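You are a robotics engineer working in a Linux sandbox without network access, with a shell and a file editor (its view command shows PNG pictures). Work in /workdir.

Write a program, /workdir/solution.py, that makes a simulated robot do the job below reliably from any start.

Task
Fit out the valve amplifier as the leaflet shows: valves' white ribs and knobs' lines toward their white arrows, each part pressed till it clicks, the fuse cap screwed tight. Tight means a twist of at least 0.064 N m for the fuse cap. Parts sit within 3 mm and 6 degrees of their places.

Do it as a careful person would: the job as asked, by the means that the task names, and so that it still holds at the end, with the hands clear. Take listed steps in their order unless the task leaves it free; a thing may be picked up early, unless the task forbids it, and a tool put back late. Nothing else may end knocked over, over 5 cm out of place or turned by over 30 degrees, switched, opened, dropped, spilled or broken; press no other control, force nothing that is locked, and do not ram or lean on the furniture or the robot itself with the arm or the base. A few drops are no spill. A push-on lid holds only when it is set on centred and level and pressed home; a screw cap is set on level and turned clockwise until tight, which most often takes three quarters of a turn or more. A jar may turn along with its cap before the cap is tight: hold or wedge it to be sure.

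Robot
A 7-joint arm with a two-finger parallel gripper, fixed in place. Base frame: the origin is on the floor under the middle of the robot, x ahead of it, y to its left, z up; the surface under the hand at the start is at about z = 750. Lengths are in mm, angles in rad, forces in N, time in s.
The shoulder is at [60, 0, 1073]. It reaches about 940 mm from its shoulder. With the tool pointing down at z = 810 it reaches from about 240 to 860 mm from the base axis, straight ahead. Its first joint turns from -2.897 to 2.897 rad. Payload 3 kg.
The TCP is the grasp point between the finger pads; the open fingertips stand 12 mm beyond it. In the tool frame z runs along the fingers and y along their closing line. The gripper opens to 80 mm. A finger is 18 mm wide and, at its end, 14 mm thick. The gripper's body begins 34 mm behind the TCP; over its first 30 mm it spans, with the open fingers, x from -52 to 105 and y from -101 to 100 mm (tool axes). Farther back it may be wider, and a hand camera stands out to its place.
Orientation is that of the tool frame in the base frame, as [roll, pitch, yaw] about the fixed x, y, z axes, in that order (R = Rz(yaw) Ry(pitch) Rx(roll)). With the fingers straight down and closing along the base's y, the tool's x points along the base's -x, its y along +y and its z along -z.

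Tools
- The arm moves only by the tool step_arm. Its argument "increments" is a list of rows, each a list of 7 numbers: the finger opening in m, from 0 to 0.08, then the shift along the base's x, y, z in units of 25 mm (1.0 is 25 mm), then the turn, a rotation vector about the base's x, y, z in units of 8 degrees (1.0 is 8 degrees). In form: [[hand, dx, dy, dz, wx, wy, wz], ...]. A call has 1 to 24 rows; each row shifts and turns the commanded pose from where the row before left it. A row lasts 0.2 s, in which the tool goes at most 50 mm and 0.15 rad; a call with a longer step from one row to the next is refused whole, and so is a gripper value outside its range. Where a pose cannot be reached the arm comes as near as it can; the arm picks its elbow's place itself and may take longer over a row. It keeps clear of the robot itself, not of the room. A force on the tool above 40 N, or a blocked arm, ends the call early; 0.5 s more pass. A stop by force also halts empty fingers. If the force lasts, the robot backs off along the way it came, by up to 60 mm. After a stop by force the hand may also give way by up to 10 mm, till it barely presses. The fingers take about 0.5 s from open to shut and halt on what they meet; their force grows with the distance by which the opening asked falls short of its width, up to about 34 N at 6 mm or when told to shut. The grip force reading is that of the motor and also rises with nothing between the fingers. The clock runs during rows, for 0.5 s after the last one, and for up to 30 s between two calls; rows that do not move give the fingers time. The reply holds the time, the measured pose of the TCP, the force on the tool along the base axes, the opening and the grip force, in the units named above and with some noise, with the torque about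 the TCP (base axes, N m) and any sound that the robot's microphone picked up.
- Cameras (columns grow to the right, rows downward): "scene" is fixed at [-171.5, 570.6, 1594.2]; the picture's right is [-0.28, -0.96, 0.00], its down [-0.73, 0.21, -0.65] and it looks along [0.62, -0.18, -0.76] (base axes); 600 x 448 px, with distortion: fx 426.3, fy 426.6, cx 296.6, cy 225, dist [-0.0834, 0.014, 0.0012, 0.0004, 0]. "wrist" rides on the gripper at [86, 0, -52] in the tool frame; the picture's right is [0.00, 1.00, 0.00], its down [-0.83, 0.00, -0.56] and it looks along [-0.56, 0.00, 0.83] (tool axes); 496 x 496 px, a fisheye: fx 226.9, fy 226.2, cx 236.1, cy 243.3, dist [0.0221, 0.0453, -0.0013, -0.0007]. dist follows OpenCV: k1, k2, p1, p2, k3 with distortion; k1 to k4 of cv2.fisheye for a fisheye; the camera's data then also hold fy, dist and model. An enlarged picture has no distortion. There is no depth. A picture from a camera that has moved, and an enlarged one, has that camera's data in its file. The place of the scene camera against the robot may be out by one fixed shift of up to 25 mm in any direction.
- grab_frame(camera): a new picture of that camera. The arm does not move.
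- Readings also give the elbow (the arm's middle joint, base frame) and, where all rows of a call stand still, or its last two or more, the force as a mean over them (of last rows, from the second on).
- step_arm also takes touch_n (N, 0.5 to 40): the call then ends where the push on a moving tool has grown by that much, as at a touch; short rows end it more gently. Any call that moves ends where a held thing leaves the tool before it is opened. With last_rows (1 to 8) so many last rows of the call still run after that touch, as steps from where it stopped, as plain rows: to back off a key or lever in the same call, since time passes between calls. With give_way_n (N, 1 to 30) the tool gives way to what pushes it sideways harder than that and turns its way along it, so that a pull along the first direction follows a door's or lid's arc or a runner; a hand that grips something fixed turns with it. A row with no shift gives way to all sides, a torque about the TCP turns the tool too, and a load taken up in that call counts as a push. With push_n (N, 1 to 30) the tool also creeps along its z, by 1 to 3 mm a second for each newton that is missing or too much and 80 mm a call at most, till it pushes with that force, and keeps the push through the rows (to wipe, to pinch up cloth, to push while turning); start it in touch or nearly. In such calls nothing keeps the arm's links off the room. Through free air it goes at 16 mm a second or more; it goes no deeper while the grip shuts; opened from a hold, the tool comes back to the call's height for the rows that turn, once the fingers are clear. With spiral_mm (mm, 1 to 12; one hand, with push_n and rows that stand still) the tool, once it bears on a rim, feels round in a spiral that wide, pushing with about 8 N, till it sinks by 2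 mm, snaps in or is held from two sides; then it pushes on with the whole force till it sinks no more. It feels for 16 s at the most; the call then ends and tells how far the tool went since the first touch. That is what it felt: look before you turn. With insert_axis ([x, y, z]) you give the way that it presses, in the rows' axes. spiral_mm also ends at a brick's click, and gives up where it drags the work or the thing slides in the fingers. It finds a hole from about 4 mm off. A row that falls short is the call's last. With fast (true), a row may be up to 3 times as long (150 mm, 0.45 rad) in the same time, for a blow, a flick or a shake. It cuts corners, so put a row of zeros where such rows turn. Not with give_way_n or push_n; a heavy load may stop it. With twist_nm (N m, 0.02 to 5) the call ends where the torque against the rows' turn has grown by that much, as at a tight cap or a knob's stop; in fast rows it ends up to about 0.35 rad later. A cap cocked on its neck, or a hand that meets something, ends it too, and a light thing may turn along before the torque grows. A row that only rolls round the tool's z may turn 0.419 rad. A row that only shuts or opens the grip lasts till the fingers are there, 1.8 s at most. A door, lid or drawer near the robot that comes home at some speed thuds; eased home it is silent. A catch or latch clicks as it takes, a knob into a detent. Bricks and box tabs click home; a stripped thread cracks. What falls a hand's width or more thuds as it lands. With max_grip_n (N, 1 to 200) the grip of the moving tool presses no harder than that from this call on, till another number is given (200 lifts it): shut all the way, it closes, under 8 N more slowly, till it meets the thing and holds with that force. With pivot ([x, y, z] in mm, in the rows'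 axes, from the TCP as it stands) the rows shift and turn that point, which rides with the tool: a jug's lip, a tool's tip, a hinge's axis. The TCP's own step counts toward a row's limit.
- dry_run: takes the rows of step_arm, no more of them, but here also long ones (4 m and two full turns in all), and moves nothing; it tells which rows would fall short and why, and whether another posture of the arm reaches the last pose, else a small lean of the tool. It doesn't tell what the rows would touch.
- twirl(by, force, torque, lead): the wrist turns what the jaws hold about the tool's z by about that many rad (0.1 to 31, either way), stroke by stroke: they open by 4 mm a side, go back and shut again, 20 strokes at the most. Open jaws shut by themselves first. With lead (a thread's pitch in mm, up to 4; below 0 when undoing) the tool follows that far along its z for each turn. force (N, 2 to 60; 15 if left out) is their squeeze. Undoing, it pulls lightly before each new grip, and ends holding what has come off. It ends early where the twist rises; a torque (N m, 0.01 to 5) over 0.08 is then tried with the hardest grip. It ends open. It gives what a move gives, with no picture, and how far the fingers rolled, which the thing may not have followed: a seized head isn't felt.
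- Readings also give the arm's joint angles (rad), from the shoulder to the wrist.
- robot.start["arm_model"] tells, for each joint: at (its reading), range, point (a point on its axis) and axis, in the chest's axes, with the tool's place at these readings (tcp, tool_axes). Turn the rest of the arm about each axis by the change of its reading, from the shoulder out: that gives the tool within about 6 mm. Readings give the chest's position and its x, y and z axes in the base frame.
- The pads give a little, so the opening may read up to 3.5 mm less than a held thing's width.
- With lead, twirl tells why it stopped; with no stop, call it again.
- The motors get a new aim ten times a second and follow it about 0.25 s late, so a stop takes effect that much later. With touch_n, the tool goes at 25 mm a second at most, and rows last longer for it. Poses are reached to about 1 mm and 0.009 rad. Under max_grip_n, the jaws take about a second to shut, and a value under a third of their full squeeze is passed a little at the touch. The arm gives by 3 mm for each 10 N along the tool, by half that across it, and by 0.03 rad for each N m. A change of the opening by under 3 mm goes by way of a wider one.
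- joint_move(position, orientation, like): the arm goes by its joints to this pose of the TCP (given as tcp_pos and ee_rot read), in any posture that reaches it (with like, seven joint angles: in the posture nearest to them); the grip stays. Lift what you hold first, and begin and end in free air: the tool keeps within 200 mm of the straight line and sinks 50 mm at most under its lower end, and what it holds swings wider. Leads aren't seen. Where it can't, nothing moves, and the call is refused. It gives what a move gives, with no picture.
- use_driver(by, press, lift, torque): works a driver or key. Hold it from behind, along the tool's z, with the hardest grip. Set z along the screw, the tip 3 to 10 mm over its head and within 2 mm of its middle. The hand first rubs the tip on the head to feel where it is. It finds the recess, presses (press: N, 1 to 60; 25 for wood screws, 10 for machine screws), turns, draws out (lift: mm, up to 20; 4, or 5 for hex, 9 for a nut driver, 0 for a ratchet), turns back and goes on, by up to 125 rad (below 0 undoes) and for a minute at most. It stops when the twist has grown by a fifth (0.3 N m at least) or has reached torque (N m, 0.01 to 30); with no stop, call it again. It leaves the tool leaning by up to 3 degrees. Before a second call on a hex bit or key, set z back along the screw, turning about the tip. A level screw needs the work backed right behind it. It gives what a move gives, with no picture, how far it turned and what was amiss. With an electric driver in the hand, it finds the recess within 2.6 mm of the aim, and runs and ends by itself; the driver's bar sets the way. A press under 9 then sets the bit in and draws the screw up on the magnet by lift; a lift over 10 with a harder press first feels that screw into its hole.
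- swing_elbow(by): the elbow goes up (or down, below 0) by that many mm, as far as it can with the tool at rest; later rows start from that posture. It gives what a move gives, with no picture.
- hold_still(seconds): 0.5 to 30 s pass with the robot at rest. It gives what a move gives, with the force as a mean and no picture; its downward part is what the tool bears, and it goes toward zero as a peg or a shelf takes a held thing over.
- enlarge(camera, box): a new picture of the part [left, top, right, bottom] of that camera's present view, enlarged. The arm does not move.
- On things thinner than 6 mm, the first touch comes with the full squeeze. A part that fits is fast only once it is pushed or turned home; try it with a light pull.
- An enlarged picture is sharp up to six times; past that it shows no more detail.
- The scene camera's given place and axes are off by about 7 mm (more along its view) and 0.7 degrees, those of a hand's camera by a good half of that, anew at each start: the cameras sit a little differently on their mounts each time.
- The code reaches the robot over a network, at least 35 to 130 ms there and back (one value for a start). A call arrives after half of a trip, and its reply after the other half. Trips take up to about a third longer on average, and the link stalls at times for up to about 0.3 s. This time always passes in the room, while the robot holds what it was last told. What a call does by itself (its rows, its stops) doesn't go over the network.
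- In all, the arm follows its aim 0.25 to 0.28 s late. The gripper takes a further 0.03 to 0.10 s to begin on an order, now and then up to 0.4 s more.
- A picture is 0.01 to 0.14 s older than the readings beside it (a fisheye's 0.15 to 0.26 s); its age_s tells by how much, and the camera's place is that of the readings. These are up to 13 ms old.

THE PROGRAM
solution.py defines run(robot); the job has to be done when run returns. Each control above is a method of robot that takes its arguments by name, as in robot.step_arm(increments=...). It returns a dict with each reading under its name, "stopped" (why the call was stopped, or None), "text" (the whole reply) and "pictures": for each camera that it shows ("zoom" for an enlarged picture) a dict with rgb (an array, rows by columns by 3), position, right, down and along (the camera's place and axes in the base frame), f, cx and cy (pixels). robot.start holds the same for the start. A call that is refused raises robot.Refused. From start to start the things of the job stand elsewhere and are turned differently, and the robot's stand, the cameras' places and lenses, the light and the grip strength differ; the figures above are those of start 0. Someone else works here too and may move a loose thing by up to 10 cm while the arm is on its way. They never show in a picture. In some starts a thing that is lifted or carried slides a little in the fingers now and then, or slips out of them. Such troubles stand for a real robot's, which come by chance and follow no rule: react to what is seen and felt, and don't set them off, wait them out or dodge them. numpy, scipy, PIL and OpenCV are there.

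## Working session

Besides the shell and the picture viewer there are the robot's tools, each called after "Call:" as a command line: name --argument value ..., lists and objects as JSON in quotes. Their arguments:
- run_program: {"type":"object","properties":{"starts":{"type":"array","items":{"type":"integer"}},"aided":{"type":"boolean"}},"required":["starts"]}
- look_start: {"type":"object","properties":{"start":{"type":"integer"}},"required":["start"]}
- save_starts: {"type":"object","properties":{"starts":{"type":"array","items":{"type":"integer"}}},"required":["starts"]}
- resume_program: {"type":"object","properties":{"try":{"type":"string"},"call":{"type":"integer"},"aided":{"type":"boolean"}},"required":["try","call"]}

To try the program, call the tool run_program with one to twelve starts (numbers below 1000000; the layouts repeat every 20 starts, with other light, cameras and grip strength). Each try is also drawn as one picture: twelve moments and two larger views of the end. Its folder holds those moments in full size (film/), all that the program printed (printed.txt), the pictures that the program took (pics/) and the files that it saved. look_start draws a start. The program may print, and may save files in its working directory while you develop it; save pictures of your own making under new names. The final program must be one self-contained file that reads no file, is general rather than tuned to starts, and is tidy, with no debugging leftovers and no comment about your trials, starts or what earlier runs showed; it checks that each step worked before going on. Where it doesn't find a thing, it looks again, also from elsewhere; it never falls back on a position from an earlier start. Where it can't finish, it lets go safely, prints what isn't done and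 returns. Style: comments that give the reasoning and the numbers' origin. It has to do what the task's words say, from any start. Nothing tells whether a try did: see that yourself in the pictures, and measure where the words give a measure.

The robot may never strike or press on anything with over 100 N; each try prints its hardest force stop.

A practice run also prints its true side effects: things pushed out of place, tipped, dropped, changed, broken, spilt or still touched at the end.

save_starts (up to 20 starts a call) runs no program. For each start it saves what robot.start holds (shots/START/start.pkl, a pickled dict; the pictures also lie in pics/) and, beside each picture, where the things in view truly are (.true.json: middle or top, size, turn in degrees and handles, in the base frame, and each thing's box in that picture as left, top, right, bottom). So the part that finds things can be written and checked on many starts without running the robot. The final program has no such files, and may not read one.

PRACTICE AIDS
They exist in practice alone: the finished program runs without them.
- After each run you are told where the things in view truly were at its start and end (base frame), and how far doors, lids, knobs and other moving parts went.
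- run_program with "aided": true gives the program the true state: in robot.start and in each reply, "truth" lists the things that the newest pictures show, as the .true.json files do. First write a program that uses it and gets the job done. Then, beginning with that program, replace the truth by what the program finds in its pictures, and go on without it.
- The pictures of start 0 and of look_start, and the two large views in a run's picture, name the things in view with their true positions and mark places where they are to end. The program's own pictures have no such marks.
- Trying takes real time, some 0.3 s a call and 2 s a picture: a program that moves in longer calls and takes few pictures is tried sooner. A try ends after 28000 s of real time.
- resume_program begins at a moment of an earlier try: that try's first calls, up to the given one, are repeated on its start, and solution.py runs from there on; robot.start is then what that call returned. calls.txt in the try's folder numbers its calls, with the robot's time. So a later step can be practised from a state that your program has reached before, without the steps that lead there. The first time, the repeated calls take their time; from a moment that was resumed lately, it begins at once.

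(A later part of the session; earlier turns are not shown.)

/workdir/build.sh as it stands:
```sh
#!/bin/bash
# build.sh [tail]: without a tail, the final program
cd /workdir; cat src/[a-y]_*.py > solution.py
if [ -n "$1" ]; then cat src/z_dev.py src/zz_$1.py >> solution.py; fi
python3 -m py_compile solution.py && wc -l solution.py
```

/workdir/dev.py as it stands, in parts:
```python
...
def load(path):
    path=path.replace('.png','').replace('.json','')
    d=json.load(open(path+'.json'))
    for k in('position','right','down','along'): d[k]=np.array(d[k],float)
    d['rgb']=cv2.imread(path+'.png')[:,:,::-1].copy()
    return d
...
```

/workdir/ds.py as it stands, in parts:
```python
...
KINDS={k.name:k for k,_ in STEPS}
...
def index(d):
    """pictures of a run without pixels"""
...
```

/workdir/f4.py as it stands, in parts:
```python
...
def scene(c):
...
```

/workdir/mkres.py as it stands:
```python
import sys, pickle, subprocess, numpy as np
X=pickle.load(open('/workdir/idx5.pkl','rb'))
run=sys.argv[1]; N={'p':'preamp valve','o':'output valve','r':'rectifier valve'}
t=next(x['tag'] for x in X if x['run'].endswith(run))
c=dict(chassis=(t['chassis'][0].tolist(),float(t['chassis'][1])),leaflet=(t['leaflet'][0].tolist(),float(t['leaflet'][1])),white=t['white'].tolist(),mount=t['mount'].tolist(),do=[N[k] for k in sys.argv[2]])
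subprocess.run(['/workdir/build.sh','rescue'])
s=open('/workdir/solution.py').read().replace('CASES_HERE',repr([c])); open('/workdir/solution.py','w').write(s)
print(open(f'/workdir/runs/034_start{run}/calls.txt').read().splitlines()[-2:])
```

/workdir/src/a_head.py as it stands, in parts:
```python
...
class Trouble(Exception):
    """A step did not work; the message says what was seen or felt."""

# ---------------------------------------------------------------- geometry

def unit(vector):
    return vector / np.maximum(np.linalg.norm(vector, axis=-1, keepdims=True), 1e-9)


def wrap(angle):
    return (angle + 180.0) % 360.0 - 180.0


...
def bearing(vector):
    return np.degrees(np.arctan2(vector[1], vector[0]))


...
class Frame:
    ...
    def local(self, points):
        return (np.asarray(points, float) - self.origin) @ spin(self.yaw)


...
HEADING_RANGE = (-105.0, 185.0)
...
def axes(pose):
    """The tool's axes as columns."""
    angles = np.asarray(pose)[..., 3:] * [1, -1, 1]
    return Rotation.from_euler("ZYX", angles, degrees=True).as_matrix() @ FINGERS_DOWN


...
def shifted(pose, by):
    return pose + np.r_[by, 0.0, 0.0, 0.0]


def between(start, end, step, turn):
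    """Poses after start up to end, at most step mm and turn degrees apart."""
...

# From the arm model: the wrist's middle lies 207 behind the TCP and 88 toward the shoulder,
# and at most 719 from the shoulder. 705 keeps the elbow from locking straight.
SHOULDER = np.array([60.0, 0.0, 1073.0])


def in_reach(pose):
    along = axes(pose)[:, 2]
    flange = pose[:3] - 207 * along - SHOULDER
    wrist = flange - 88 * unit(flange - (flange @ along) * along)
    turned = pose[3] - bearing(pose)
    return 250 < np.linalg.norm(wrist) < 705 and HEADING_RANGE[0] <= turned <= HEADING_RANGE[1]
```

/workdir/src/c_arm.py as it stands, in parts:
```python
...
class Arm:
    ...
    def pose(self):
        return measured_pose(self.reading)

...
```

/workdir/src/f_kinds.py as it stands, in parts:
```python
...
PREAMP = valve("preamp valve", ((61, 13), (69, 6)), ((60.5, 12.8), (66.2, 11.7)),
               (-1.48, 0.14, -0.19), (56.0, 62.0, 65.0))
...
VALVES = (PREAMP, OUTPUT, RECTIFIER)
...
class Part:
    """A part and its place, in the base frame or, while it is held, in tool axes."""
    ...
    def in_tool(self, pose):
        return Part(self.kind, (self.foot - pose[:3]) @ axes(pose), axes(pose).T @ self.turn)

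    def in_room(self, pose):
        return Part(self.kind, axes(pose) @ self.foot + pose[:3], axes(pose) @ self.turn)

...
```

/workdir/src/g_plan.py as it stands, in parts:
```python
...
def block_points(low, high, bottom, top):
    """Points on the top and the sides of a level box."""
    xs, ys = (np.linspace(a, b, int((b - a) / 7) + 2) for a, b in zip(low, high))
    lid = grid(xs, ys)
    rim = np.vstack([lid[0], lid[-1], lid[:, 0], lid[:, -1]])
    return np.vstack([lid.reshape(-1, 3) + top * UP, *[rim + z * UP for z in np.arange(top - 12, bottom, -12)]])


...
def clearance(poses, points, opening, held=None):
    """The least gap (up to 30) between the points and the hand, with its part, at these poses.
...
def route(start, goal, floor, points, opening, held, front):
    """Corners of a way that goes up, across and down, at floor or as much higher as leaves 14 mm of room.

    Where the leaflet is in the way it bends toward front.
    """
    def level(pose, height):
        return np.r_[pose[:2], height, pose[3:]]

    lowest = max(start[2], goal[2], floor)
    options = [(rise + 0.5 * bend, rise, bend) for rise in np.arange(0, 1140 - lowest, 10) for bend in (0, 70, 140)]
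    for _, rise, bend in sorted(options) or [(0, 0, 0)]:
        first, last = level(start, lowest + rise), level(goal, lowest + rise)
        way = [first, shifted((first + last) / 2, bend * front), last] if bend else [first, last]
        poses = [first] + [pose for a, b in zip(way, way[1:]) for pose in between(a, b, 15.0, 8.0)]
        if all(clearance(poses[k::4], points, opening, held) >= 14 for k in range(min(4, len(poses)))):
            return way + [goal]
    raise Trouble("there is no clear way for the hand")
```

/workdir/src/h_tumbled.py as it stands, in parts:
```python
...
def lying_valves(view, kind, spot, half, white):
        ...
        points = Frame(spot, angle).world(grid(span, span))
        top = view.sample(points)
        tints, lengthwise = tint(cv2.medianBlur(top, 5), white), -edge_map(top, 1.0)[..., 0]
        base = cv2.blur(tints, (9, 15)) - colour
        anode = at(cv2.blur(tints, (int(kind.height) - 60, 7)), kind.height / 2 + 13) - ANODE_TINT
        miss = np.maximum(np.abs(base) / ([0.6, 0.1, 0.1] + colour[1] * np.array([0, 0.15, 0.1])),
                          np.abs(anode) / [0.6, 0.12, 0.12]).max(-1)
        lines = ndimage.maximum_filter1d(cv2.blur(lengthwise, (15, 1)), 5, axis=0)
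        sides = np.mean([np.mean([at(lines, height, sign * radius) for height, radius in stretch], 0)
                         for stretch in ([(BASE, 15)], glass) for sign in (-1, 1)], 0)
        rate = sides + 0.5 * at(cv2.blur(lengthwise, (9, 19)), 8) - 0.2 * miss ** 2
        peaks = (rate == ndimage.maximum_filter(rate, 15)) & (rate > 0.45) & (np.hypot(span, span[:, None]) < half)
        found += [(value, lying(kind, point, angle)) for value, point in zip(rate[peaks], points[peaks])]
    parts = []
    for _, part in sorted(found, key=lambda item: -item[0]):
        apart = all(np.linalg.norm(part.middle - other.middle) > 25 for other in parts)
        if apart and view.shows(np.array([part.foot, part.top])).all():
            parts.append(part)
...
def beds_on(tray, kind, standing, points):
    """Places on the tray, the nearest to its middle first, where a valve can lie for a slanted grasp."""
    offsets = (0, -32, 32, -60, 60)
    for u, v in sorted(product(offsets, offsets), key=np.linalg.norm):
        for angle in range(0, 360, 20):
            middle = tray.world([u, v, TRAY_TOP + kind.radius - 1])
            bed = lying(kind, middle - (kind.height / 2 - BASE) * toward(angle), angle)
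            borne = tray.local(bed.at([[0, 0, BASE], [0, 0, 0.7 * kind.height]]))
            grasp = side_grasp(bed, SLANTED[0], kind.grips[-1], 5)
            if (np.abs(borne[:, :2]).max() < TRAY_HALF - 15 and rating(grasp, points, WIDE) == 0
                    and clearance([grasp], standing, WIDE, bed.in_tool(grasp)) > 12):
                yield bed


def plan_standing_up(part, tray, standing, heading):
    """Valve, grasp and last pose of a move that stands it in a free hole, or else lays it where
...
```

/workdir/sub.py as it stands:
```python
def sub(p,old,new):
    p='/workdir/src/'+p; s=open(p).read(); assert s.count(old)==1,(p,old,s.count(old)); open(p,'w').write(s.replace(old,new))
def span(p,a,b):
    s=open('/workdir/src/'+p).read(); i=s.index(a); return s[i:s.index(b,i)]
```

```bash
cd /workdir; cut -c1-260 runs/037_start406/x.txt | tail -22; python3 - <<'E'
import pickle
C=pickle.load(open('/workdir/runs/037_start406/calls.pkl','rb'))
for c in C:
    if 'out of reach' in c[2]['text']: print(c[2]['text'], c[1])
E
```

```text
6 307.6 settle<travel<look_from 1 [ 794.4  140.7 1023.    46.7   -0.3   -0. ] F [ 0.1 -0.3 -0.2] o 37.3 
8 311.7 move<go<travel 5 [775.6 160.5 943.6  46.7  -0.3  -0. ] F [-0.2 -0.3  0.3] o 37.3 
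9 312.5 settle<travel<look_from 1 [775.5 160.5 943.6  46.7  -0.3  -0. ] F [-0.1  0.   0.2] o 37.3 
11 315.2 move<go<travel 6 [700.5  74.3 915.   50.   11.7   0. ] F [ 0.4 -0.4  0.2] o 37.3 
12 316.0 settle<travel<look_from 1 [700.5  74.3 915.   50.   11.7   0. ] F [-0.3  0.1  0. ] o 37.3 
16 322.9 move<go<travel 9 [ 791.1  140.6 1014.7   47.1   -0.2    0.1] F [-0.2  0.5  0.2] o 37.3 
17 323.7 settle<travel<look_from 1 [ 791.1  140.5 1014.9   47.1   -0.1    0.1] F [-0.1 -0.1 -0.1] o 37.3 
19 327.3 move<go<travel 3 [ 794.7  140.9 1022.2   47.1   -0.1    0.1] F [0.1 0.1 0.5] o 37.3 
20 328.1 settle<travel<look_from 1 [ 794.7  141.  1022.3   47.1   -0.1    0.1] F [-0.2  0.2  0.2] o 37.3 
22 332.4 move<go<travel 9 [ 568.7  192.5 1011.2   47.1   -0.1    0.1] F [ 0.1  0.8 -0.2] o 37.3 
23 333.2 settle<travel<look_from 1 [ 568.8  192.5 1011.4   47.1   -0.1    0.1] F [-0.2 -0.2 -0.1] o 37.3 
25 338.0 move<go<travel 9 [ 628.4  329.2 1066.7   47.1   -0.2    0. ] F [-0.5 -0.1 -0.2] o 37.3 
26 338.8 settle<travel<look_from 1 [ 628.3  329.3 1066.7   47.1   -0.1    0.1] F [ 0.   0.2 -0. ] o 37.3 
28 343.7 move<go<travel 11 [826.8 188.5 989.8  47.   11.8  -0.2] F [0.4 0.  0.7] o 37.3 
29 344.5 settle<travel<look_from 1 [826.7 188.6 990.   47.   11.8  -0.2] F [ 0.3 -0.2  0.1] o 37.3 
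31 348.5 move<go<travel 7 [834.6 239.7 921.1  47.   11.8  -0.2] F [-0.3  0.3 -0.2] o 37.3 
32 349.3 settle<travel<look_from 1 [834.5 239.7 921.3  47.   11.8  -0.2] F [ 0.2  0.1 -0. ] o 37.3 
34 353.0 move<go<travel 12 [843.2 145.4 848.5  85.7  23.8   0.1] F [ 0.2  0.  -1.3] o 37.3 
35 353.8 settle<travel<look_from 1 [843.2 145.5 848.7  85.7  23.8   0.1] F [0.1 0.2 0. ] o 37.3 
37 357.8 move<go<travel 22 [842.4 175.5 882.1 107.9  13.6  -0.1] F [ 0.1 -0.6 -1. ] o 42.2 ['out of reach, approached as far as the arm can: row 6 (row 6: the arm is stretched; short ']
40 359.0 move<go<travel 15 [840.9 176.4 915.3 107.8  13.6  -0.2] F [-0.2  0.6  0. ] o 42.2 ['out of reach, approached as far as the arm can: row 1 (row 1: the arm is stretched; short ']
real 98.60970187187195
t: 357.8
tcp_pos: [842.4, 175.5, 882.1]
ee_rot: [-3.14, 0.238, -1.258]
contact_force: [0.1, -0.6, -1.0]
wrist_torque: [0.01, -0.03, 0.0]
opening: 42.2
gripper_force: 0.1
joint angles: [0.056, 1.316, 0.405, 0.471, -0.159, 1.41, -1.684]
elbow: [384.6, 50.2, 1080.0]
out of reach, approached as far as the arm can: row 6 (row 6: the arm is stretched; short by 7.0 mm and 0.105 rad)
joints allow a turn about the tool's z of: [3.84, -1.92]
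chest position: [-0.1, 0.0, 1072.8]
chest axes: [[1.0, 0.0001, 0.0], [-0.0001, 1.0, 0.0], [0.0, 0.0, 1.0]] {'increments': [[0.043, 0.0, 0.0, 1.3190233834184937, 0.0, 0.0, 0.0], [0.043, 0.008797648002678215, 0.2782955275870427, 0.0, -0.31856115931064893, 0.0069761240626462235, 0.6862589943571678], [0.043, 0.008797648002678215, 0.2782955275870427, 0.0, -0.3177669095017555, -0.023538686326674482, 0.6862589943571705], [0.043, 0.008797648002678215, 0.2782955275870427, 0.0, -0.31405637257931657, -0.05383747180732202, 0.6862589943571674], [0.043, 0.008797648002678215, 0.2782955275870427, 0.0, -0.3074636017775975, -0.08364216705842462, 0.6862589943571668], [0.043, 0.008797648002678215, 0.2782955275870427, 0.0, -0.2980491018626927, -0.11267924124311753, 0.6862589943571688], [0.043, 0.008797648002678215, 0.2782955275870427, 0.0, -0.28589927385359165, -0.14068220832170372, 0.6862589943571678], [0.043, 0.008797648002678215, 0.2782955275870427, 0.0, -0.2711256220819154, -0.16739407271160206, 0.6862589943571666], [0.043, 0.008797648002678215, 0.2782955275870427, 0.0, -0.25386373086746744, -0.19256968784918457, 0.6862589943571678], [0.043, 0.008797648002678215, 0.2782955275870427, 0.0, -0.23427202020112645, -0.21597800600793904, 0.6862589943571674], [0.043, 0.008797648002678215, 0.2782955275870427, 0.0, -0.21253029185469416, -0.23740419872538293, 0.6862589943571704], [0.043, 0.008797648002678215, 0.2782955275870427, 0.0, -0.18883807926071747, -0.25665162837863564, 0.6862589943571668], [0.043, 0.008797648002678215, 0.2782955275870427, 0.0, -0.16341281630615395, -0.27354365281463505, 0.6862589943571704], [0.043, 0.008797648002678215, 0.2782955275870427, 0.0, -0.13648784184566606, -0.2879252464730991, 0.6862589943571643], [0.043, 0.008797648002678215, 0.2782955275870427, 0.0, -0.10831025824801492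, -0.29966442312448616, 0.6862589943571674], [0.043, 0.008797648002678215, 0.2782955275870427, 0.0, -0.07913866362860915, -0.30865344716584664, 0.6862589943571673], [0.043, 0.005865098668450628, 0.18553035172469548, 0.0, -0.03616738832047112, -0.2092776359061806, 0.457547916460564], [0.043, 0.002932549334227588, 0.09276517586234717, 0.0, -0.013049127281430971, -0.10537146716694518, 0.22878653050674688], [0.043, 0.0, 0.0, -1.5229863248069113, 0.0, 0.0, 0.0], [0.043, 0.0, 0.0, -1.0153242165379424, -6.5978461177945026e-18, 0.0, 3.1038663928278505e-15], [0.043, 0.0, 0.0, -0.507662108268969, 6.5978461177945026e-18, 0.0, -3.1038663928278505e-15], [0.043, 0.0, 0.0, 0.0, 0.0, 0.0, 0.0]]}
t: 359.0
tcp_pos: [840.9, 176.4, 915.3]
ee_rot: [-3.138, 0.237, -1.26]
contact_force: [-0.2, 0.6, 0.0]
wrist_torque: [0.0, 0.04, 0.0]
opening: 42.2
gripper_force: 0.0
joint angles: [0.065, 1.269, 0.368, 0.468, -0.117, 1.456, -1.681]
elbow: [379.1, 52.3, 1098.1]
out of reach, approached as far as the arm can: row 1 (row 1: the arm is stretched; short by 12.0 mm and 0.0 rad)
joints allow a turn about the tool's z of: [3.84, -1.92]
chest position: [-0.1, 0.0, 1072.8]
chest axes: [[1.0, 0.0, 0.0], [0.0, 1.0, 0.0], [0.0, 0.0, 1.0]] {'increments': [[0.043, 0.0, 0.0, 1.770477093297368, 0.0, 0.0, 0.0], [0.043, 0.0, 0.0, 1.7704770932973632, 0.0, 0.0, 0.0], [0.043, 0.0, 0.0, 1.1803180621982436, -1.987846675914698e-16, -1.9598281803654127e-16, -2.2344338926551876e-17], [0.043, 0.0, 0.0, 0.5901590310991242, 1.987846675914698e-16, 1.9598281803654127e-16, 2.2344338926551876e-17], [0.043, -0.222359033400121, -0.16149452344697238, 0.0, -0.1837451217156774, -0.04638038537290494, -0.8450759640209751], [0.043, -0.222359033400121, -0.16149452344697124, 0.0, -0.187929532698337, -0.02441150006208053, -0.8451087322972254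], [0.043, -0.222359033400121, -0.16149452344697238, 0.0, -0.1894967664131869, -0.0021035092917263856, -0.8451416752037235], [0.043, -0.222359033400121, -0.16149452344697124, 0.0, -0.18842530321969567, 0.020232915598244205, -0.8451747697046045], [0.043, -0.222359033400121, -0.16149452344697238, 0.0, -0.18473036942918386, 0.0422867682685516, -0.8452079926579745], [0.043, -0.222359033400121, -0.16149452344697124, 0.0, -0.17846371492176719, 0.06375103790797167, -0.8452413208321182], [0.043, -0.222359033400121, -0.16149452344697238, 0.0, -0.1697128822987084, 0.08432698248825349, -0.845274730921755], [0.043, -0.222359033400121, -0.16149452344697124, 0.0, -0.15859997799517792, 0.1037282852742612, -0.8453081995642875], [0.043, -0.14823935560008067, -0.10766301563131492, -4.547473508864641e-15, -0.09839874513043875, 0.07917673610223443, -0.5635756725182435], [0.043, -0.07411967780004033, -0.05383150781565746, 4.547473508864641e-15, -0.046769443467455686, 0.042413361384904376, -0.2817988976651448], [0.043, 0.0, 0.0, 0.0, 0.0, 0.0, 0.0]]}
```

```bash
cd /workdir; python3 - <<'E'
from sub import *
sub('h_tumbled.py','SLANTED[0], kind.grips[-1], 5)','SLANTED[0], kind.grips[-1], 8)')
sub('g_plan.py',span('g_plan.py','    Where the leaflet is in the way','    raise Trouble("there is no clear'),'''    Where the leaflet is in the way, or the arm too short, it bends toward front.
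    """
    def level(pose, height):
        return np.r_[pose[:2], height, pose[3:]]

    lowest = max(start[2], goal[2], floor)
    options = [(rise + bend, rise, bend) for rise in np.arange(0, 1140 - lowest, 10) for bend in (0, 60, 120)]
    for reach, (_, rise, bend) in product((True, False), sorted(options) or [(0, 0, 0)]):
        first, last = level(start, lowest + rise), level(goal, lowest + rise)
        way = [first, shifted(first, bend * front), shifted(last, bend * front), last] if bend else [first, last]
        poses = [first] + [pose for a, b in zip(way, way[1:]) for pose in between(a, b, 15.0, 8.0)]
        if reach and max(map(stretch, poses)) > LONGEST - 5:
            continue
        if all(clearance(poses[k::4], points, opening, held) >= 14 for k in range(min(4, len(poses)))):
            return way + [goal]
''')
sub('a_head.py',span('a_head.py','# From the arm model','\n\n# ------'),'''# From the arm model: the wrist's middle lies 207 behind the TCP and 88 toward the shoulder,
# and at most this far from the shoulder.
SHOULDER, LONGEST = np.array([60.0, 0.0, 1073.0]), 719.0


def stretch(pose):
    along = axes(pose)[:, 2]
    flange = pose[:3] - 207 * along - SHOULDER
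    return np.linalg.norm(flange - 88 * unit(flange - (flange @ along) * along))


def in_reach(pose):
    """14 mm are kept spare so that the elbow does not lock straight."""
    return 250 < stretch(pose) < LONGEST - 14 and HEADING_RANGE[0] <= pose[3] - bearing(pose) <= HEADING_RANGE[1]
''')
sub('h_tumbled.py','for height, radius in stretch], 0)\n                         for stretch in','for height, radius in run], 0)\n                         for run in')
E
sed -i 's/for height, radius in run\]/for height, radius in line]/; s/for run in (\[(BASE/for line in ([(BASE/' src/h_tumbled.py
cat > f13.py <<'E'
from f4 import *
print(stretch(np.array([842.4,175.5,882.1,107.9,13.6,0])),stretch(np.array([840.9,176.4,915.3,107.8,13.6,0])))
import f4
for c in cases:
    k=KINDS[c['kind']]
    if k not in VALVES or abs(c['turn'][2,2])>.9: continue
    part=Part(k,c['foot'],c['turn']); pts,ch,tray=scene(c); pts=pts[:-len(block_points((-96,-96),(96,96),0,20))]; t0=time.time()
    for clear in (0,1):
        if clear:
            if k is not PREAMP: break
            L=tray.local(pts); pts=pts[np.hypot(np.abs(L[:,0])-64,L[:,1])>25]
        m=plan_standing_up(part,tray,pts,ch.yaw+90)
        if m:
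            v,g,l=m; e=v.in_tool(g).in_room(l)
            print(c['run'][-3:],k.name[:6],clear,g.round(),'h',((g[:3]-v.foot)@v.turn).round(),'->',l.round(),'UP' if e.turn[2,2]>.9 else 'bed %d'%wrap(bearing(e.turn[:,2])-bearing(e.middle)),tray.local(e.middle).round(),'%.1fs'%(time.time()-t0)); break
    if not m: print(c['run'][-3:],k.name,'none %.1fs'%(time.time()-t0))
E
timeout 550 python3 f13.py
```

```text
Traceback (most recent call last):
  File "<stdin>", line 19, in <module>
  File "/workdir/sub.py", line 4, in span
    s=open('/workdir/src/'+p).read(); i=s.index(a); return s[i:s.index(b,i)]
                                                               ~~~~~~~^^^^^
ValueError: substring not found
Traceback (most recent call last):
  File "/workdir/f13.py", line 2, in <module>
    print(stretch(np.array([842.4,175.5,882.1,107.9,13.6,0])),stretch(np.array([840.9,176.4,915.3,107.8,13.6,0])))
          ^^^^^^^
NameError: name 'stretch' is not defined
```

```bash
cd /workdir; python3 - <<'E'
s=open('/workdir/src/a_head.py').read(); i=s.index('# From the arm model')
open('/workdir/src/a_head.py','w').write(s[:i]+'''# From the arm model: the wrist's middle lies 207 behind the TCP and 88 toward the shoulder,
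# and at most this far from the shoulder.
SHOULDER, LONGEST = np.array([60.0, 0.0, 1073.0]), 719.0


def stretch(pose):
    along = axes(pose)[:, 2]
    flange = pose[:3] - 207 * along - SHOULDER
    return np.linalg.norm(flange - 88 * unit(flange - (flange @ along) * along))


def in_reach(pose):
    """14 mm are kept spare so that the elbow does not lock straight."""
    return 250 < stretch(pose) < LONGEST - 14 and HEADING_RANGE[0] <= pose[3] - bearing(pose) <= HEADING_RANGE[1]
''')
from sub import *
sub('h_tumbled.py','for height, radius in stretch], 0)\n                         for stretch in','for height, radius in line], 0)\n                         for line in')
E
timeout 550 python3 f13.py
```

```text
719.9362620880954 719.8849393600899
400 rectif 0 [561. 459. 844. 127.  -5. -20.] h [-8.  0. 23.] -> [710. 138. 796. -80.  -0.   0.] bed -88 [-32. -32.  38.] 2.3s
400 output valve none 5.9s
401 rectif 0 [713. 154. 797. 172. -39. -13.] h [-5.  0. 96.] -> [753.  49. 852.  44.  45.   0.] UP [  0. -64.  57.] 0.5s
403 output valve none 4.8s
403 output 0 [796. 118. 790. -28.   1.   0.] h [-5.  0. 45.] -> [747. 108. 789. 100.  -0.   0.] bed -88 [ 0. -0. 34.] 1.0s
403 preamp 1 [673. 179. 791.  95.  -4. -20.] h [-8.  0. 62.] -> [694.  89. 792. 180.  -0.   0.] bed 172 [  0. -32.  34.] 9.2s
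406 rectif 0 [416. 433. 841. 119. -30. -23.] h [-5. -0. 95.] -> [694.  76. 852.  47.  45.   0.] UP [  0. -64.  57.] 0.6s
406 output 0 [848. 259. 770. 176. -16.   0.] h [-5.  0. 45.] -> [744. 123. 789. -80. -15.   0.] bed -89 [ 0. -0. 34.] 1.1s
406 preamp valve none 7.8s
408 preamp 1 [717.  45. 791. -60. -48.   0.] h [-8. -0. 65.] -> [735. 134. 821.  56.  45.  -0.] UP [ 0.  0. 40.] 7.1s
411 output 0 [856. 111. 796. 120.  -4.  -9.] h [-8.  0. 23.] -> [770. 123. 792.  80. -30.   0.] bed -107 [32.  0. 34.] 0.8s
411 preamp valve none 11.1s
412 rectif 0 [758. 189. 796. -39. -21.  20.] h [-5.  0. 45.] -> [718. 109. 793.  80.  -0.  -0.] bed -108 [ -0. -32.  38.] 1.9s
412 output 0 [693. 271. 825. 129.  18.  18.] h [-8.  0. 83.] -> [745.  91. 792. -80. -15.   0.] bed -89 [-0.  0. 34.] 3.4s
412 preamp valve none 10.8s
417 rectif 0 [652. 173. 780.  42.  10. -10.] h [-8. -0. 95.] -> [730. 124. 796.   0.  15.   0.] bed 170 [-0.  0. 38.] 1.6s
417 output valve none 3.9s
417 preamp valve none 10.6s
419 rectifier valve none 1.4s
419 output 0 [694. 516. 770. 208. -14.   0.] h [-5. -0. 23.] -> [752. 141. 789. 100. -15.   0.] bed -88 [  0. -32.  34.] 0.4s
419 preamp valve none 6.3s
```

```bash
cd /workdir; python3 mkres.py 406 por
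```

```text
1946 solution.py
['213 297.4 s step_arm', '214 297.5 s enlarge']
```

Call:
resume_program --try "034_start406" --call 213 --aided true

```text
start 406: the program ran to its end; ended at 675 s after 203 calls; force stops 1, the hardest at 44 N; side effects: amp can0 on the floor; amp small0 broken; picture: runs/038_start406/film.png
truly, at the start (base frame, mm): amplifier chassis middle [561.0, 346.0, 805.0], turned -43.0 degrees; fuse middle [304.0, 432.0, 772.0], turned -45.0 degrees; rectifier valve middle [791.0, 166.0, 807.0], turned -22.0 degrees; output valve middle [747.0, 213.0, 801.0], turned -67.0 degrees; output valve middle [834.0, 119.0, 801.0], turned -12.0 degrees; preamp valve middle [744.0, 123.0, 790.0], turned -77.0 degrees; preamp valve middle [697.0, 79.0, 790.0], turned -32.0 degrees; valve shield middle [701.0, 170.0, 809.0], turned -47.0 degrees; capacitor middle [654.0, 126.0, 798.0], turned -47.0 degrees; valve shield middle [788.0, 76.0, 809.0], turned -47.0 degrees; capacitor middle [741.0, 33.0, 798.0], turned -47.0 degrees; pointer knob middle [249.0, 556.0, 766.0], turned -15.0 degrees; pointer knob middle [281.0, 525.0, 766.0], turned -70.0 degrees; pointer knob middle [312.0, 494.0, 766.0], turned -35.0 degrees; pointer knob middle [343.0, 464.0, 766.0], turned -90.0 degrees; lamp jewel middle [222.0, 513.0, 766.0], turned -45.0 degrees
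truly, at the end (base frame, mm): amplifier chassis middle [561.0, 346.0, 805.0], turned -43.0 degrees; rectifier valve middle [649.0, 166.0, 787.0], turned 107.0 degrees; output valve middle [746.0, 213.0, 801.0], turned -67.0 degrees; output valve middle [751.0, 93.0, 784.0], turned 7.0 degrees; preamp valve middle [8771.0, 2199.0, -59980.0], turned 85.0 degrees; valve shield middle [652.0, 255.0, 843.0], turned -99.0 degrees; valve shield middle [605.0, 299.0, 843.0], turned -46.0 degrees; capacitor middle [573.0, 408.0, 832.0], turned -87.0 degrees; pointer knob middle [249.0, 556.0, 766.0], turned -15.0 degrees; pointer knob middle [281.0, 525.0, 766.0], turned -70.0 degrees; pointer knob middle [312.0, 494.0, 766.0], turned -35.0 degrees; pointer knob middle [343.0, 464.0, 766.0], turned -90.0 degrees; lamp jewel middle [222.0, 513.0, 766.0], turned -45.0 degrees; fuse cap middle [262.0, 473.0, 767.0], turned -45.0 degrees; valve stand middle [743.0, 123.0, 760.0], turned -47.0 degrees; tumbler middle [891.0, 396.0, 796.0], turned -45.0 degrees
loose ['output valve']
-- preamp valve [([285.0, -45.0, 34.0], 92, 97)]
stood [ 280. -102.    6.] 71 [([281.0, -104.0, 40.0], 0, 75)] 97
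!! the hand has no room to take the preamp valve [([281.0, -104.0, 40.0], 0, 75)] 97
-- output valve [([226.0, 29.0, 51.0], 0, -24), ([269.0, 132.0, 15.0], 91, -49)]
!! a move was stopped in row 12: the force on the tool passed its limit at 44 N (the readings are from after the stop); the commanded pose is now the measured one [([226.0, 29.0, 51.0], 0, -24), ([283.0, -105.0, 120.0], 1, 101)] 116
-- rectifier valve [([-123.0, -35.0, 77.0], 78, -85)]
!! the mark of the rectifier valve does not show [([187.0, -72.0, 37.0], 86, 150)] 147
```

```bash
cd /workdir && wc -l src/*.py final_v2.py && cat build.sh mkres.py sub.py && cat src/zz_rescue.py
```

```text
   119 src/a_head.py
   133 src/b_view.py
   125 src/c_arm.py
   141 src/d_chassis.py
    71 src/e_leaflet.py
   129 src/f_kinds.py
   131 src/g_plan.py
   243 src/h_sight.py
   168 src/h_tumbled.py
   270 src/i_bench.py
   348 src/j_job.py
    31 src/z_dev.py
    90 src/zz_aided.py
    45 src/zz_drop.py
    67 src/zz_fault.py
    26 src/zz_pivot.py
    37 src/zz_rescue.py
    23 src/zz_stock.py
    27 src/zz_survey.py
    47 src/zz_watch.py
  1580 final_v2.py
  3851 total
#!/bin/bash
# build.sh [tail]: without a tail, the final program
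cd /workdir; cat src/[a-y]_*.py > solution.py
if [ -n "$1" ]; then cat src/z_dev.py src/zz_$1.py >> solution.py; fi
python3 -m py_compile solution.py && wc -l solution.py
import sys, pickle, subprocess, numpy as np
X=pickle.load(open('/workdir/idx5.pkl','rb'))
run=sys.argv[1]; N={'p':'preamp valve','o':'output valve','r':'rectifier valve'}
t=next(x['tag'] for x in X if x['run'].endswith(run))
c=dict(chassis=(t['chassis'][0].tolist(),float(t['chassis'][1])),leaflet=(t['leaflet'][0].tolist(),float(t['leaflet'][1])),white=t['white'].tolist(),mount=t['mount'].tolist(),do=[N[k] for k in sys.argv[2]])
subprocess.run(['/workdir/build.sh','rescue'])
s=open('/workdir/solution.py').read().replace('CASES_HERE',repr([c])); open('/workdir/solution.py','w').write(s)
print(open(f'/workdir/runs/034_start{run}/calls.txt').read().splitlines()[-2:])
def sub(p,old,new):
    p='/workdir/src/'+p; s=open(p).read(); assert s.count(old)==1,(p,old,s.count(old)); open(p,'w').write(s.replace(old,new))
def span(p,a,b):
    s=open('/workdir/src/'+p).read(); i=s.index(a); return s[i:s.index(b,i)]
import traceback
CASES = CASES_HERE
def run(robot):
    spy = Spy(robot)
    try:
        r = robot.step_arm(increments=[[0.037,0,0,0,0,0,0]]*2); p = robot.grab_frame(camera='wrist')
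        spy.start = dict(r, pictures=p['pictures']); truth = spy.truth = p['truth']
        job = Job(spy); arm = job.arm
        c = [t for t in truth if t['name'] == 'amplifier chassis'][0]
        tag = min(CASES, key=lambda k: np.linalg.norm(np.array(k['chassis'][0][:2]) - c['centre'][:2]))
        job.chassis = Frame(np.array(tag['chassis'][0]), tag['chassis'][1]); job.leaflet = Frame(np.array(tag['leaflet'][0]), tag['leaflet'][1])
        job.white = np.array(tag['white']); arm.mount = np.array(tag['mount'])
        spy.tag = dict(what='rescue', mount=arm.mount, chassis=(job.chassis.origin, job.chassis.yaw), white=job.white)
        K = {k.name: k for k, _ in STEPS}; 
        def place(t): return job.chassis.local(t['centre'])
        seated = [t for t in truth if t['name'] in K and t['tilt'] < 8 and abs(place(t)[0]) < 160 and abs(place(t)[1]) < 85 and place(t)[2] > 55]
        job.fitted = [Part(k, np.r_[p[:2], k.sits], spin(k.mark or 0.0)) for k, p in STEPS if k.height < 40 or any(t['name'] == k.name and np.linalg.norm(place(t)[:2] - p[:2]) < 6 for t in seated)]
        todo = [(k, p) for k, p in STEPS if not any(f.kind is k and np.allclose(f.foot[:2], p[:2]) for f in job.fitted)]
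        Job.wanted = property(lambda s: [k for k, _ in todo])
        job.loose = [Part(K[t['name']], np.array([*t['centre'][:2], t['foot_top_z'][0]]), spin(t['yaw'] + (K[t['name']].mark or 0))) for t in truth if t['name'] in K and K[t['name']].height > 40 and t['tilt'] < 8 and t not in seated and t['centre'][2] > 700]
        print('loose', [p.kind.name for p in job.loose])
        def state(kind):
            arm.picture(); return [(job.chassis.local(t['centre']).round().tolist(), t['tilt'], round(wrap(t['yaw'] - job.chassis.yaw))) for t in spy.truth if t['name'] == kind.name]
        for name in tag['do']:
            kind = K[name]; seat = next(p for k, p in todo if k is kind)
            print('--', name, state(kind)); t0 = arm.reading['t']
            try:
                part = job.stand_up(kind)
                print('stood', job.chassis.local(part.foot).round(), round(wrap(bearing(part.turn[:, 0]) - job.chassis.yaw + 90)), state(kind), round(arm.reading['t'] - t0))
                job.pick(part, seat); job.press(job.insert(seat)); job.let_go(); job.check_seat(kind, seat)
                job.fitted.append(Part(kind, np.r_[seat[:2], kind.sits], spin(kind.mark))); todo = [(k, p) for k, p in todo if not (k is kind and p is seat)]
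                print('fitted', state(kind))
            except Trouble as e:
                print('!!', e, state(kind), round(arm.reading['t'] - t0))
                if job.held: job.put_back()
    except Exception: print(traceback.format_exc())
    finally: spy.save()
```

```bash
cd /workdir && cat src/a_head.py src/b_view.py src/c_arm.py
```

```text
"""Fits out the valve amplifier in the leaflet's order.

Lengths are in mm, angles in degrees and forces in N unless a name says otherwise.
"""
from collections import Counter
from dataclasses import dataclass, field, replace
from itertools import islice, product

import cv2
import numpy as np
from scipy import ndimage
from scipy.optimize import least_squares
from scipy.spatial.transform import Rotation
from scipy.stats import theilslopes

UP = np.array([0.0, 0.0, 1.0])


class Trouble(Exception):
    """A step did not work; the message says what was seen or felt."""


# ---------------------------------------------------------------- geometry

def unit(vector):
    return vector / np.maximum(np.linalg.norm(vector, axis=-1, keepdims=True), 1e-9)


def wrap(angle):
    return (angle + 180.0) % 360.0 - 180.0


def toward(angle):
    """Level unit vector(s) at that angle from the x axis."""
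    a = np.radians(angle)
    return np.stack([np.cos(a), np.sin(a), np.zeros_like(a)], -1)


def bearing(vector):
    return np.degrees(np.arctan2(vector[1], vector[0]))


def spin(angle):
    """Rotation matrix about the upright."""
    return np.column_stack([toward(angle), toward(angle + 90.0), UP])


def grid(xs, ys, z=0.0):
    """Points of a level grid, rows along y and columns along x."""
    x, y = np.meshgrid(xs, ys)
    return np.stack([x, y, np.full(x.shape, float(z))], -1)


@dataclass
class Frame:
    """The place of a thing that stands on the table: origin and turn about the upright."""
    origin: np.ndarray
    yaw: float

    def world(self, local):
        return np.asarray(local, float) @ spin(self.yaw).T + self.origin

    def local(self, points):
        return (np.asarray(points, float) - self.origin) @ spin(self.yaw)


# A tool pose is [x, y, z, heading, tilt, roll]. With tilt and roll zero the fingers point
# down and the hand camera looks along the heading. Tilt leans the hand about its closing
# line, top toward the camera's side; roll leans it the other way.
FINGERS_DOWN = np.diag([-1.0, 1.0, -1.0])
# The last joint leaves headings from about 119 degrees right of the arm's own direction to
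# 200 left of it; some 15 are kept spare because the arm picks its elbow's place itself.
HEADING_RANGE = (-105.0, 185.0)


def pose_at(point, heading, tilt=0.0, roll=0.0):
    """A pose whose heading is counted on the turn that the last joint really makes."""
    middle = bearing(point) + np.mean(HEADING_RANGE)
    return np.array([*point, middle + wrap(heading - middle), tilt, roll], float)


def axes(pose):
    """The tool's axes as columns."""
    angles = np.asarray(pose)[..., 3:] * [1, -1, 1]
    return Rotation.from_euler("ZYX", angles, degrees=True).as_matrix() @ FINGERS_DOWN


def pose_from(point, tool_axes):
    heading, pitch, roll = Rotation.from_matrix(tool_axes @ FINGERS_DOWN).as_euler("ZYX", degrees=True)
    return pose_at(point, heading, -pitch, roll)


def shifted(pose, by):
    return pose + np.r_[by, 0.0, 0.0, 0.0]


def between(start, end, step, turn):
    """Poses after start up to end, at most step mm and turn degrees apart."""
    change = end - start
    count = max(np.linalg.norm(change[:3]) / step,
                (abs(change[3]) + np.hypot(change[4], change[5])) / turn)
    shares = np.linspace(0, 1, int(np.ceil(count - 1e-9)) + 1)[1:]
    return [start + share * change for share in shares]


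# From the arm model: the wrist's middle lies 207 behind the TCP and 88 toward the shoulder,
# and at most this far from the shoulder.
SHOULDER, LONGEST = np.array([60.0, 0.0, 1073.0]), 719.0


def stretch(pose):
    along = axes(pose)[:, 2]
    flange = pose[:3] - 207 * along - SHOULDER
    return np.linalg.norm(flange - 88 * unit(flange - (flange @ along) * along))


def in_reach(pose):
    """14 mm are kept spare so that the elbow does not lock straight."""
    return 250 < stretch(pose) < LONGEST - 14 and HEADING_RANGE[0] <= pose[3] - bearing(pose) <= HEADING_RANGE[1]


# ---------------------------------------------------------------- the hand's shape

def hand_boxes(opening):
    """Boxes that enclose the hand, as (low corner, high corner) in tool axes.

    The spans are the robot's data; the split into boxes was measured in scene pictures.
    """
    boxes = [((-21, -102, -115), (21, 102, -34)),    # body
             ((-52, -18, -88), (-21, 18, -42)),      # plug on its back
             ((21, -17, -100), (108, 17, -46)),      # camera and bracket
             ((-50, -50, -300), (50, 50, -108))]     # wrist
    half = opening / 2
    for inner, outer, back, front in ((0, 15, -6, 12), (0, 21, -16, -6), (3, 27, -34, -16)):
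        boxes.append(((-10, half + inner, back), (10, half + outer, front)))
        boxes.append(((-10, -half - outer, back), (10, -half - inner, front)))
    return np.array(boxes, float)


def corners(box):
    return np.array(list(product(*np.transpose(box))))


# ---------------------------------------------------------------- pictures

def measured_pose(reading):
    turn = Rotation.from_euler("xyz", reading["ee_rot"]).as_matrix()
    return pose_from(np.array(reading["tcp_pos"], float), turn)


def read_at(image, pixels):
    """Interpolated values of an image at an array of (column, row)."""
    flat = np.clip(pixels, -5, 2000).astype(np.float32).reshape(-1, 2)
    # remap takes at most 32767 columns, so the pixels go in as rows of 1024.
    rows = np.pad(flat, ((0, -len(flat) % 1024), (0, 0))).reshape(-1, 1024, 2)
    values = cv2.remap(image, rows, None, cv2.INTER_LINEAR, borderMode=cv2.BORDER_REPLICATE)
    return values.reshape(-1, *image.shape[2:])[:len(flat)].reshape(pixels.shape[:-1] + image.shape[2:])


def doubled(x, y):
    """Directions with their angle doubled, so that opposite ones are the same."""
    return np.stack([x * x - y * y, 2 * x * y], -1)


def edge_map(rgb, blur):
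    """The doubled direction across the edge at each pixel, times a strength from 0 to 1.

    A step of a quarter in brightness gives about half the strength, whatever the light.
    """
    image = cv2.GaussianBlur(np.log(rgb + 10), (0, 0), blur)
    x, y = (cv2.Sobel(image, -1, *order, scale=blur / 8) for order in ((1, 0), (0, 1)))
    size = np.sqrt((x * x + y * y).sum(-1, keepdims=True))
    return doubled(x, y).sum(-2) / ((size + 1e-4) * (size + 0.12))


class View:
    """A picture and the geometry to project points of the room into it."""

    def __init__(self, picture, reading=None, mount=np.zeros(6)):
        self.picture = picture
        self.rgb = np.asarray(picture["rgb"], np.float32)
        self.pose = None if reading is None else measured_pose(reading)
        self.opening = None if reading is None else reading["opening"]
        self.edge_maps = {}
        self.remount(mount)

    def remount(self, mount):
        """Apply how the camera really sits: a shift and a rotation vector in its own axes."""
        given = np.array([self.picture[k] for k in ("right", "down", "along")], float)
        self.centre = np.asarray(self.picture["position"], float) + mount[:3] @ given
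        self.axes = Rotation.from_rotvec(mount[3:]).as_matrix() @ given

    def project(self, points):
        picture = self.picture
        x, y, z = np.moveaxis((np.asarray(points, float) - self.centre) @ self.axes.T, -1, 0)
        if picture.get("model") == "fisheye":
            radius = np.maximum(np.hypot(x, y), 1e-9)
            theta = np.arctan2(radius, z)
            bent = theta * np.polyval([*picture["dist"][::-1], 1.0], np.minimum(theta, 1.4) ** 2)
            x, y = x * bent / radius, y * bent / radius
        else:
            x, y = x / np.maximum(z, 1e-3), y / np.maximum(z, 1e-3)
            if picture.get("dist") is not None:
                k1, k2, p1, p2, k3 = picture["dist"]
                r2 = np.minimum(x * x + y * y, 1.5)
                gain = np.polyval([k3, k2, k1, 1.0], r2)
                x, y = (x * gain + 2 * p1 * x * y + p2 * (r2 + 2 * x * x),
                        y * gain + 2 * p2 * x * y + p1 * (r2 + 2 * y * y))
        return np.stack([picture["cx"] + picture["f"] * x,
                         picture["cy"] + (picture.get("fy") or picture["f"]) * y], -1)

    def sample(self, points, image=None):
        """What the picture (or a map of its size) holds at these points."""
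        return read_at(self.rgb if image is None else image, self.project(points))

    def scale(self, point):
        """The size of a pixel at this point."""
        side = np.cross(point - self.centre, self.axes[1])
        return 1.0 / np.linalg.norm(self.project(point + unit(side)) - self.project(point))

    def edges(self, blur):
        """The edge map for a blur in pixels, taken in steps of a half octave so that maps get reused."""
        blur = 2 ** (round(2 * np.log2(max(blur, 1.0))) / 2)
        if blur not in self.edge_maps:
            self.edge_maps[blur] = edge_map(self.rgb, blur)
        return self.edge_maps[blur]

    def shows(self, points):
        """Which points lie in the picture and not behind the hand."""
        points = np.asarray(points, float)
        pixels = self.project(points)
        height, width = self.rgb.shape[:2]
        seen = ((pixels > 2) & (pixels < [width - 3, height - 3])).all(-1)
        if self.picture.get("model") == "fisheye":   # its picture ends in a circle
            seen &= np.linalg.norm(pixels - [self.picture["cx"], self.picture["cy"]], axis=-1) < 0.53 * width
        if self.pose is not None:
            tool = axes(self.pose)
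            eye = (self.centre - self.pose[:3]) @ tool
            rays = (points - self.centre) @ tool + 1e-9
            for low, high in np.delete(hand_boxes(self.opening), [1, 2, 3], 0):
                near, far = (low - eye) / rays, (high - eye) / rays
                enter, leave = np.minimum(near, far).max(-1), np.maximum(near, far).min(-1)
                seen &= (enter > leave) | (enter > 1) | (leave < 0)
        return seen


def blueness(rgb):
    return np.log((rgb[..., 2] + 8) / (rgb[..., 0] + 8))


def lightness(rgb):
    return np.log(rgb.mean(-1) + 8)


# ---------------------------------------------------------------- the arm

class Arm:
    """Moves the tool by absolute poses and takes pictures with the hand camera."""

    # The arm gives 0.3 mm/N along the tool by its data; with the pads it measures about 0.5.
    GIVE = 0.5

    def __init__(self, robot):
        self.robot = robot
        self.reading = robot.start
        self.aim = self.pose            # the commanded pose, which rows are counted from
        self.jaws = min(robot.start["opening"], 80.0)
        self.mount = np.zeros(6)        # how the hand camera really sits, see View.remount
        self.sounds = ""

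    @property
    def pose(self):
        return measured_pose(self.reading)

    @property
    def force(self):
        return np.array(self.reading.get("mean force", self.reading["contact_force"]), float)

    @property
    def opening(self):
        return self.reading["opening"]

    @property
    def clicked(self):
        """A part snaps as it clicks home, and pops if it comes out again."""
        return self.sounds.rfind("snap") > self.sounds.rfind("pop")

    def follow(self, poses, rest=0, **guards):
        """One row for each pose, then rest rows at rest. Returns why it stopped, or None."""
        poses = list(poses)
        poses += [poses[-1] if poses else self.aim] * rest
        for first in range(0, len(poses), 24):
            start, rows = self.aim, []
            for pose in poses[first:first + 24]:
                turn = Rotation.from_matrix(axes(pose) @ axes(self.aim).T).as_rotvec(degrees=True)
                rows.append([self.jaws / 1000, *((pose - self.aim)[:3] / 25).tolist(), *(turn / 8).tolist()])
                self.aim = pose.copy()
            self.reading = self.robot.step_arm(increments=rows, **guards)
            self.sounds += " ".join(line for line in self.reading["text"].splitlines() if "heard" in line)
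            why = self.reading["stopped"] or ("out of reach" if "out of reach" in self.reading["text"] else None)
            if why and "row's line" in why and np.allclose(start[3:], self.aim[3:]):
                # After a touch the commanded pose lies on the line, as far along as the tool got.
                along = unit((self.aim - start)[:3])
                self.aim = shifted(self.aim, along * ((self.pose - self.aim)[:3] @ along))
            elif why:
                self.aim = self.pose
            elif "push_n" in guards:
                self.aim = shifted(self.pose, -self.GIVE * self.force[2] * UP)
            if why:
                return why
        return None

    def move(self, *goals, step=45.0, turn=8.4, rest=0, **guards):
        """Straight from goal to goal; the last row of each leg is halved to round it off less."""
        poses, last = [], self.aim
        for goal in goals:
            leg = between(last, goal, step, turn)
            if len(leg) > 1 and step > 20:
                leg.insert(-1, (leg[-2] + 2 * leg[-1]) / 3)
            poses, last = poses + leg, goal
        return self.follow(poses, rest, **guards)

    def settle(self):
        """Wait while the arm creeps on after a long move: a picture is 0.2 s older than its given place."""
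        for _ in range(4):
            before = self.pose
            self.follow([], rest=1)
            change = np.abs(self.pose - before)
            if change[:3].max() < 0.35 and change[3:].max() < 0.12:    # three times the readings' noise
                break

    def unstick(self):
        """Let the next move make up for most of what the last one fell short by."""
        self.aim = shifted(self.aim, 0.7 * (self.pose - self.aim)[:3])

    def trim(self, goal, point=np.zeros(3), within=0.6):
        """Bring a point (tool axes) over its place in the goal pose; joint friction leaves 1-2 mm."""
        for _ in range(3):
            error = self.pose[:3] + axes(self.pose) @ point - goal[:3] - axes(goal) @ point
            if np.linalg.norm(error[:2]) < within:
                break
            self.aim = shifted(goal, 0.7 * error)   # a full correction tends to overshoot
            self.move(goal, rest=1)

    def grip(self, opening, force=None):
        self.jaws = float(np.clip(opening, 0, 80))
        self.follow([], rest=2, **({"max_grip_n": force} if force else {}))

    def picture(self, camera="wrist"):
        picture = self.robot.grab_frame(camera=camera)["pictures"][camera]
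        return View(picture, self.reading, self.mount) if camera == "wrist" else View(picture)

    def zoom(self, points):
        """An enlarged picture from the hand camera that takes in these points."""
        start = self.robot.start
        lens = View(start["pictures"]["wrist"], start, self.mount)
        # Carry the points back to the start pose, for which the camera's data are at hand.
        in_tool = (np.reshape(points, (-1, 3)) - self.pose[:3]) @ axes(self.pose)
        pixels = lens.project(in_tool @ axes(lens.pose).T + lens.pose[:3])
        size = lens.rgb.shape[0] - 1
        half = np.clip(np.ptp(pixels, axis=0).max() / 2, size / 12, size * 0.3)   # sharp up to 6 times
        middle = np.clip((pixels.min(0) + pixels.max(0)) / 2, half, size - half)
        box = [int(v) for v in np.r_[middle - half, middle + half]]
        return View(self.robot.enlarge(camera="wrist", box=box)["pictures"]["zoom"], self.reading, self.mount)


CAMERA = np.array([86.0, 0.0, -52.0])   # the hand camera in tool axes


def looking_at(point, distance, heading, tilt=0.0, slant=34.0):
    """The pose whose camera sees the point from that distance, slant degrees off the tool's z.

    34 degrees is the middle of the picture.
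    """
    pose = pose_at(point, heading, tilt)
    ray = np.array([-np.sin(np.radians(slant)), 0.0, np.cos(np.radians(slant))])
    return pose_at(point - axes(pose) @ (CAMERA + distance * ray), heading, tilt)
```

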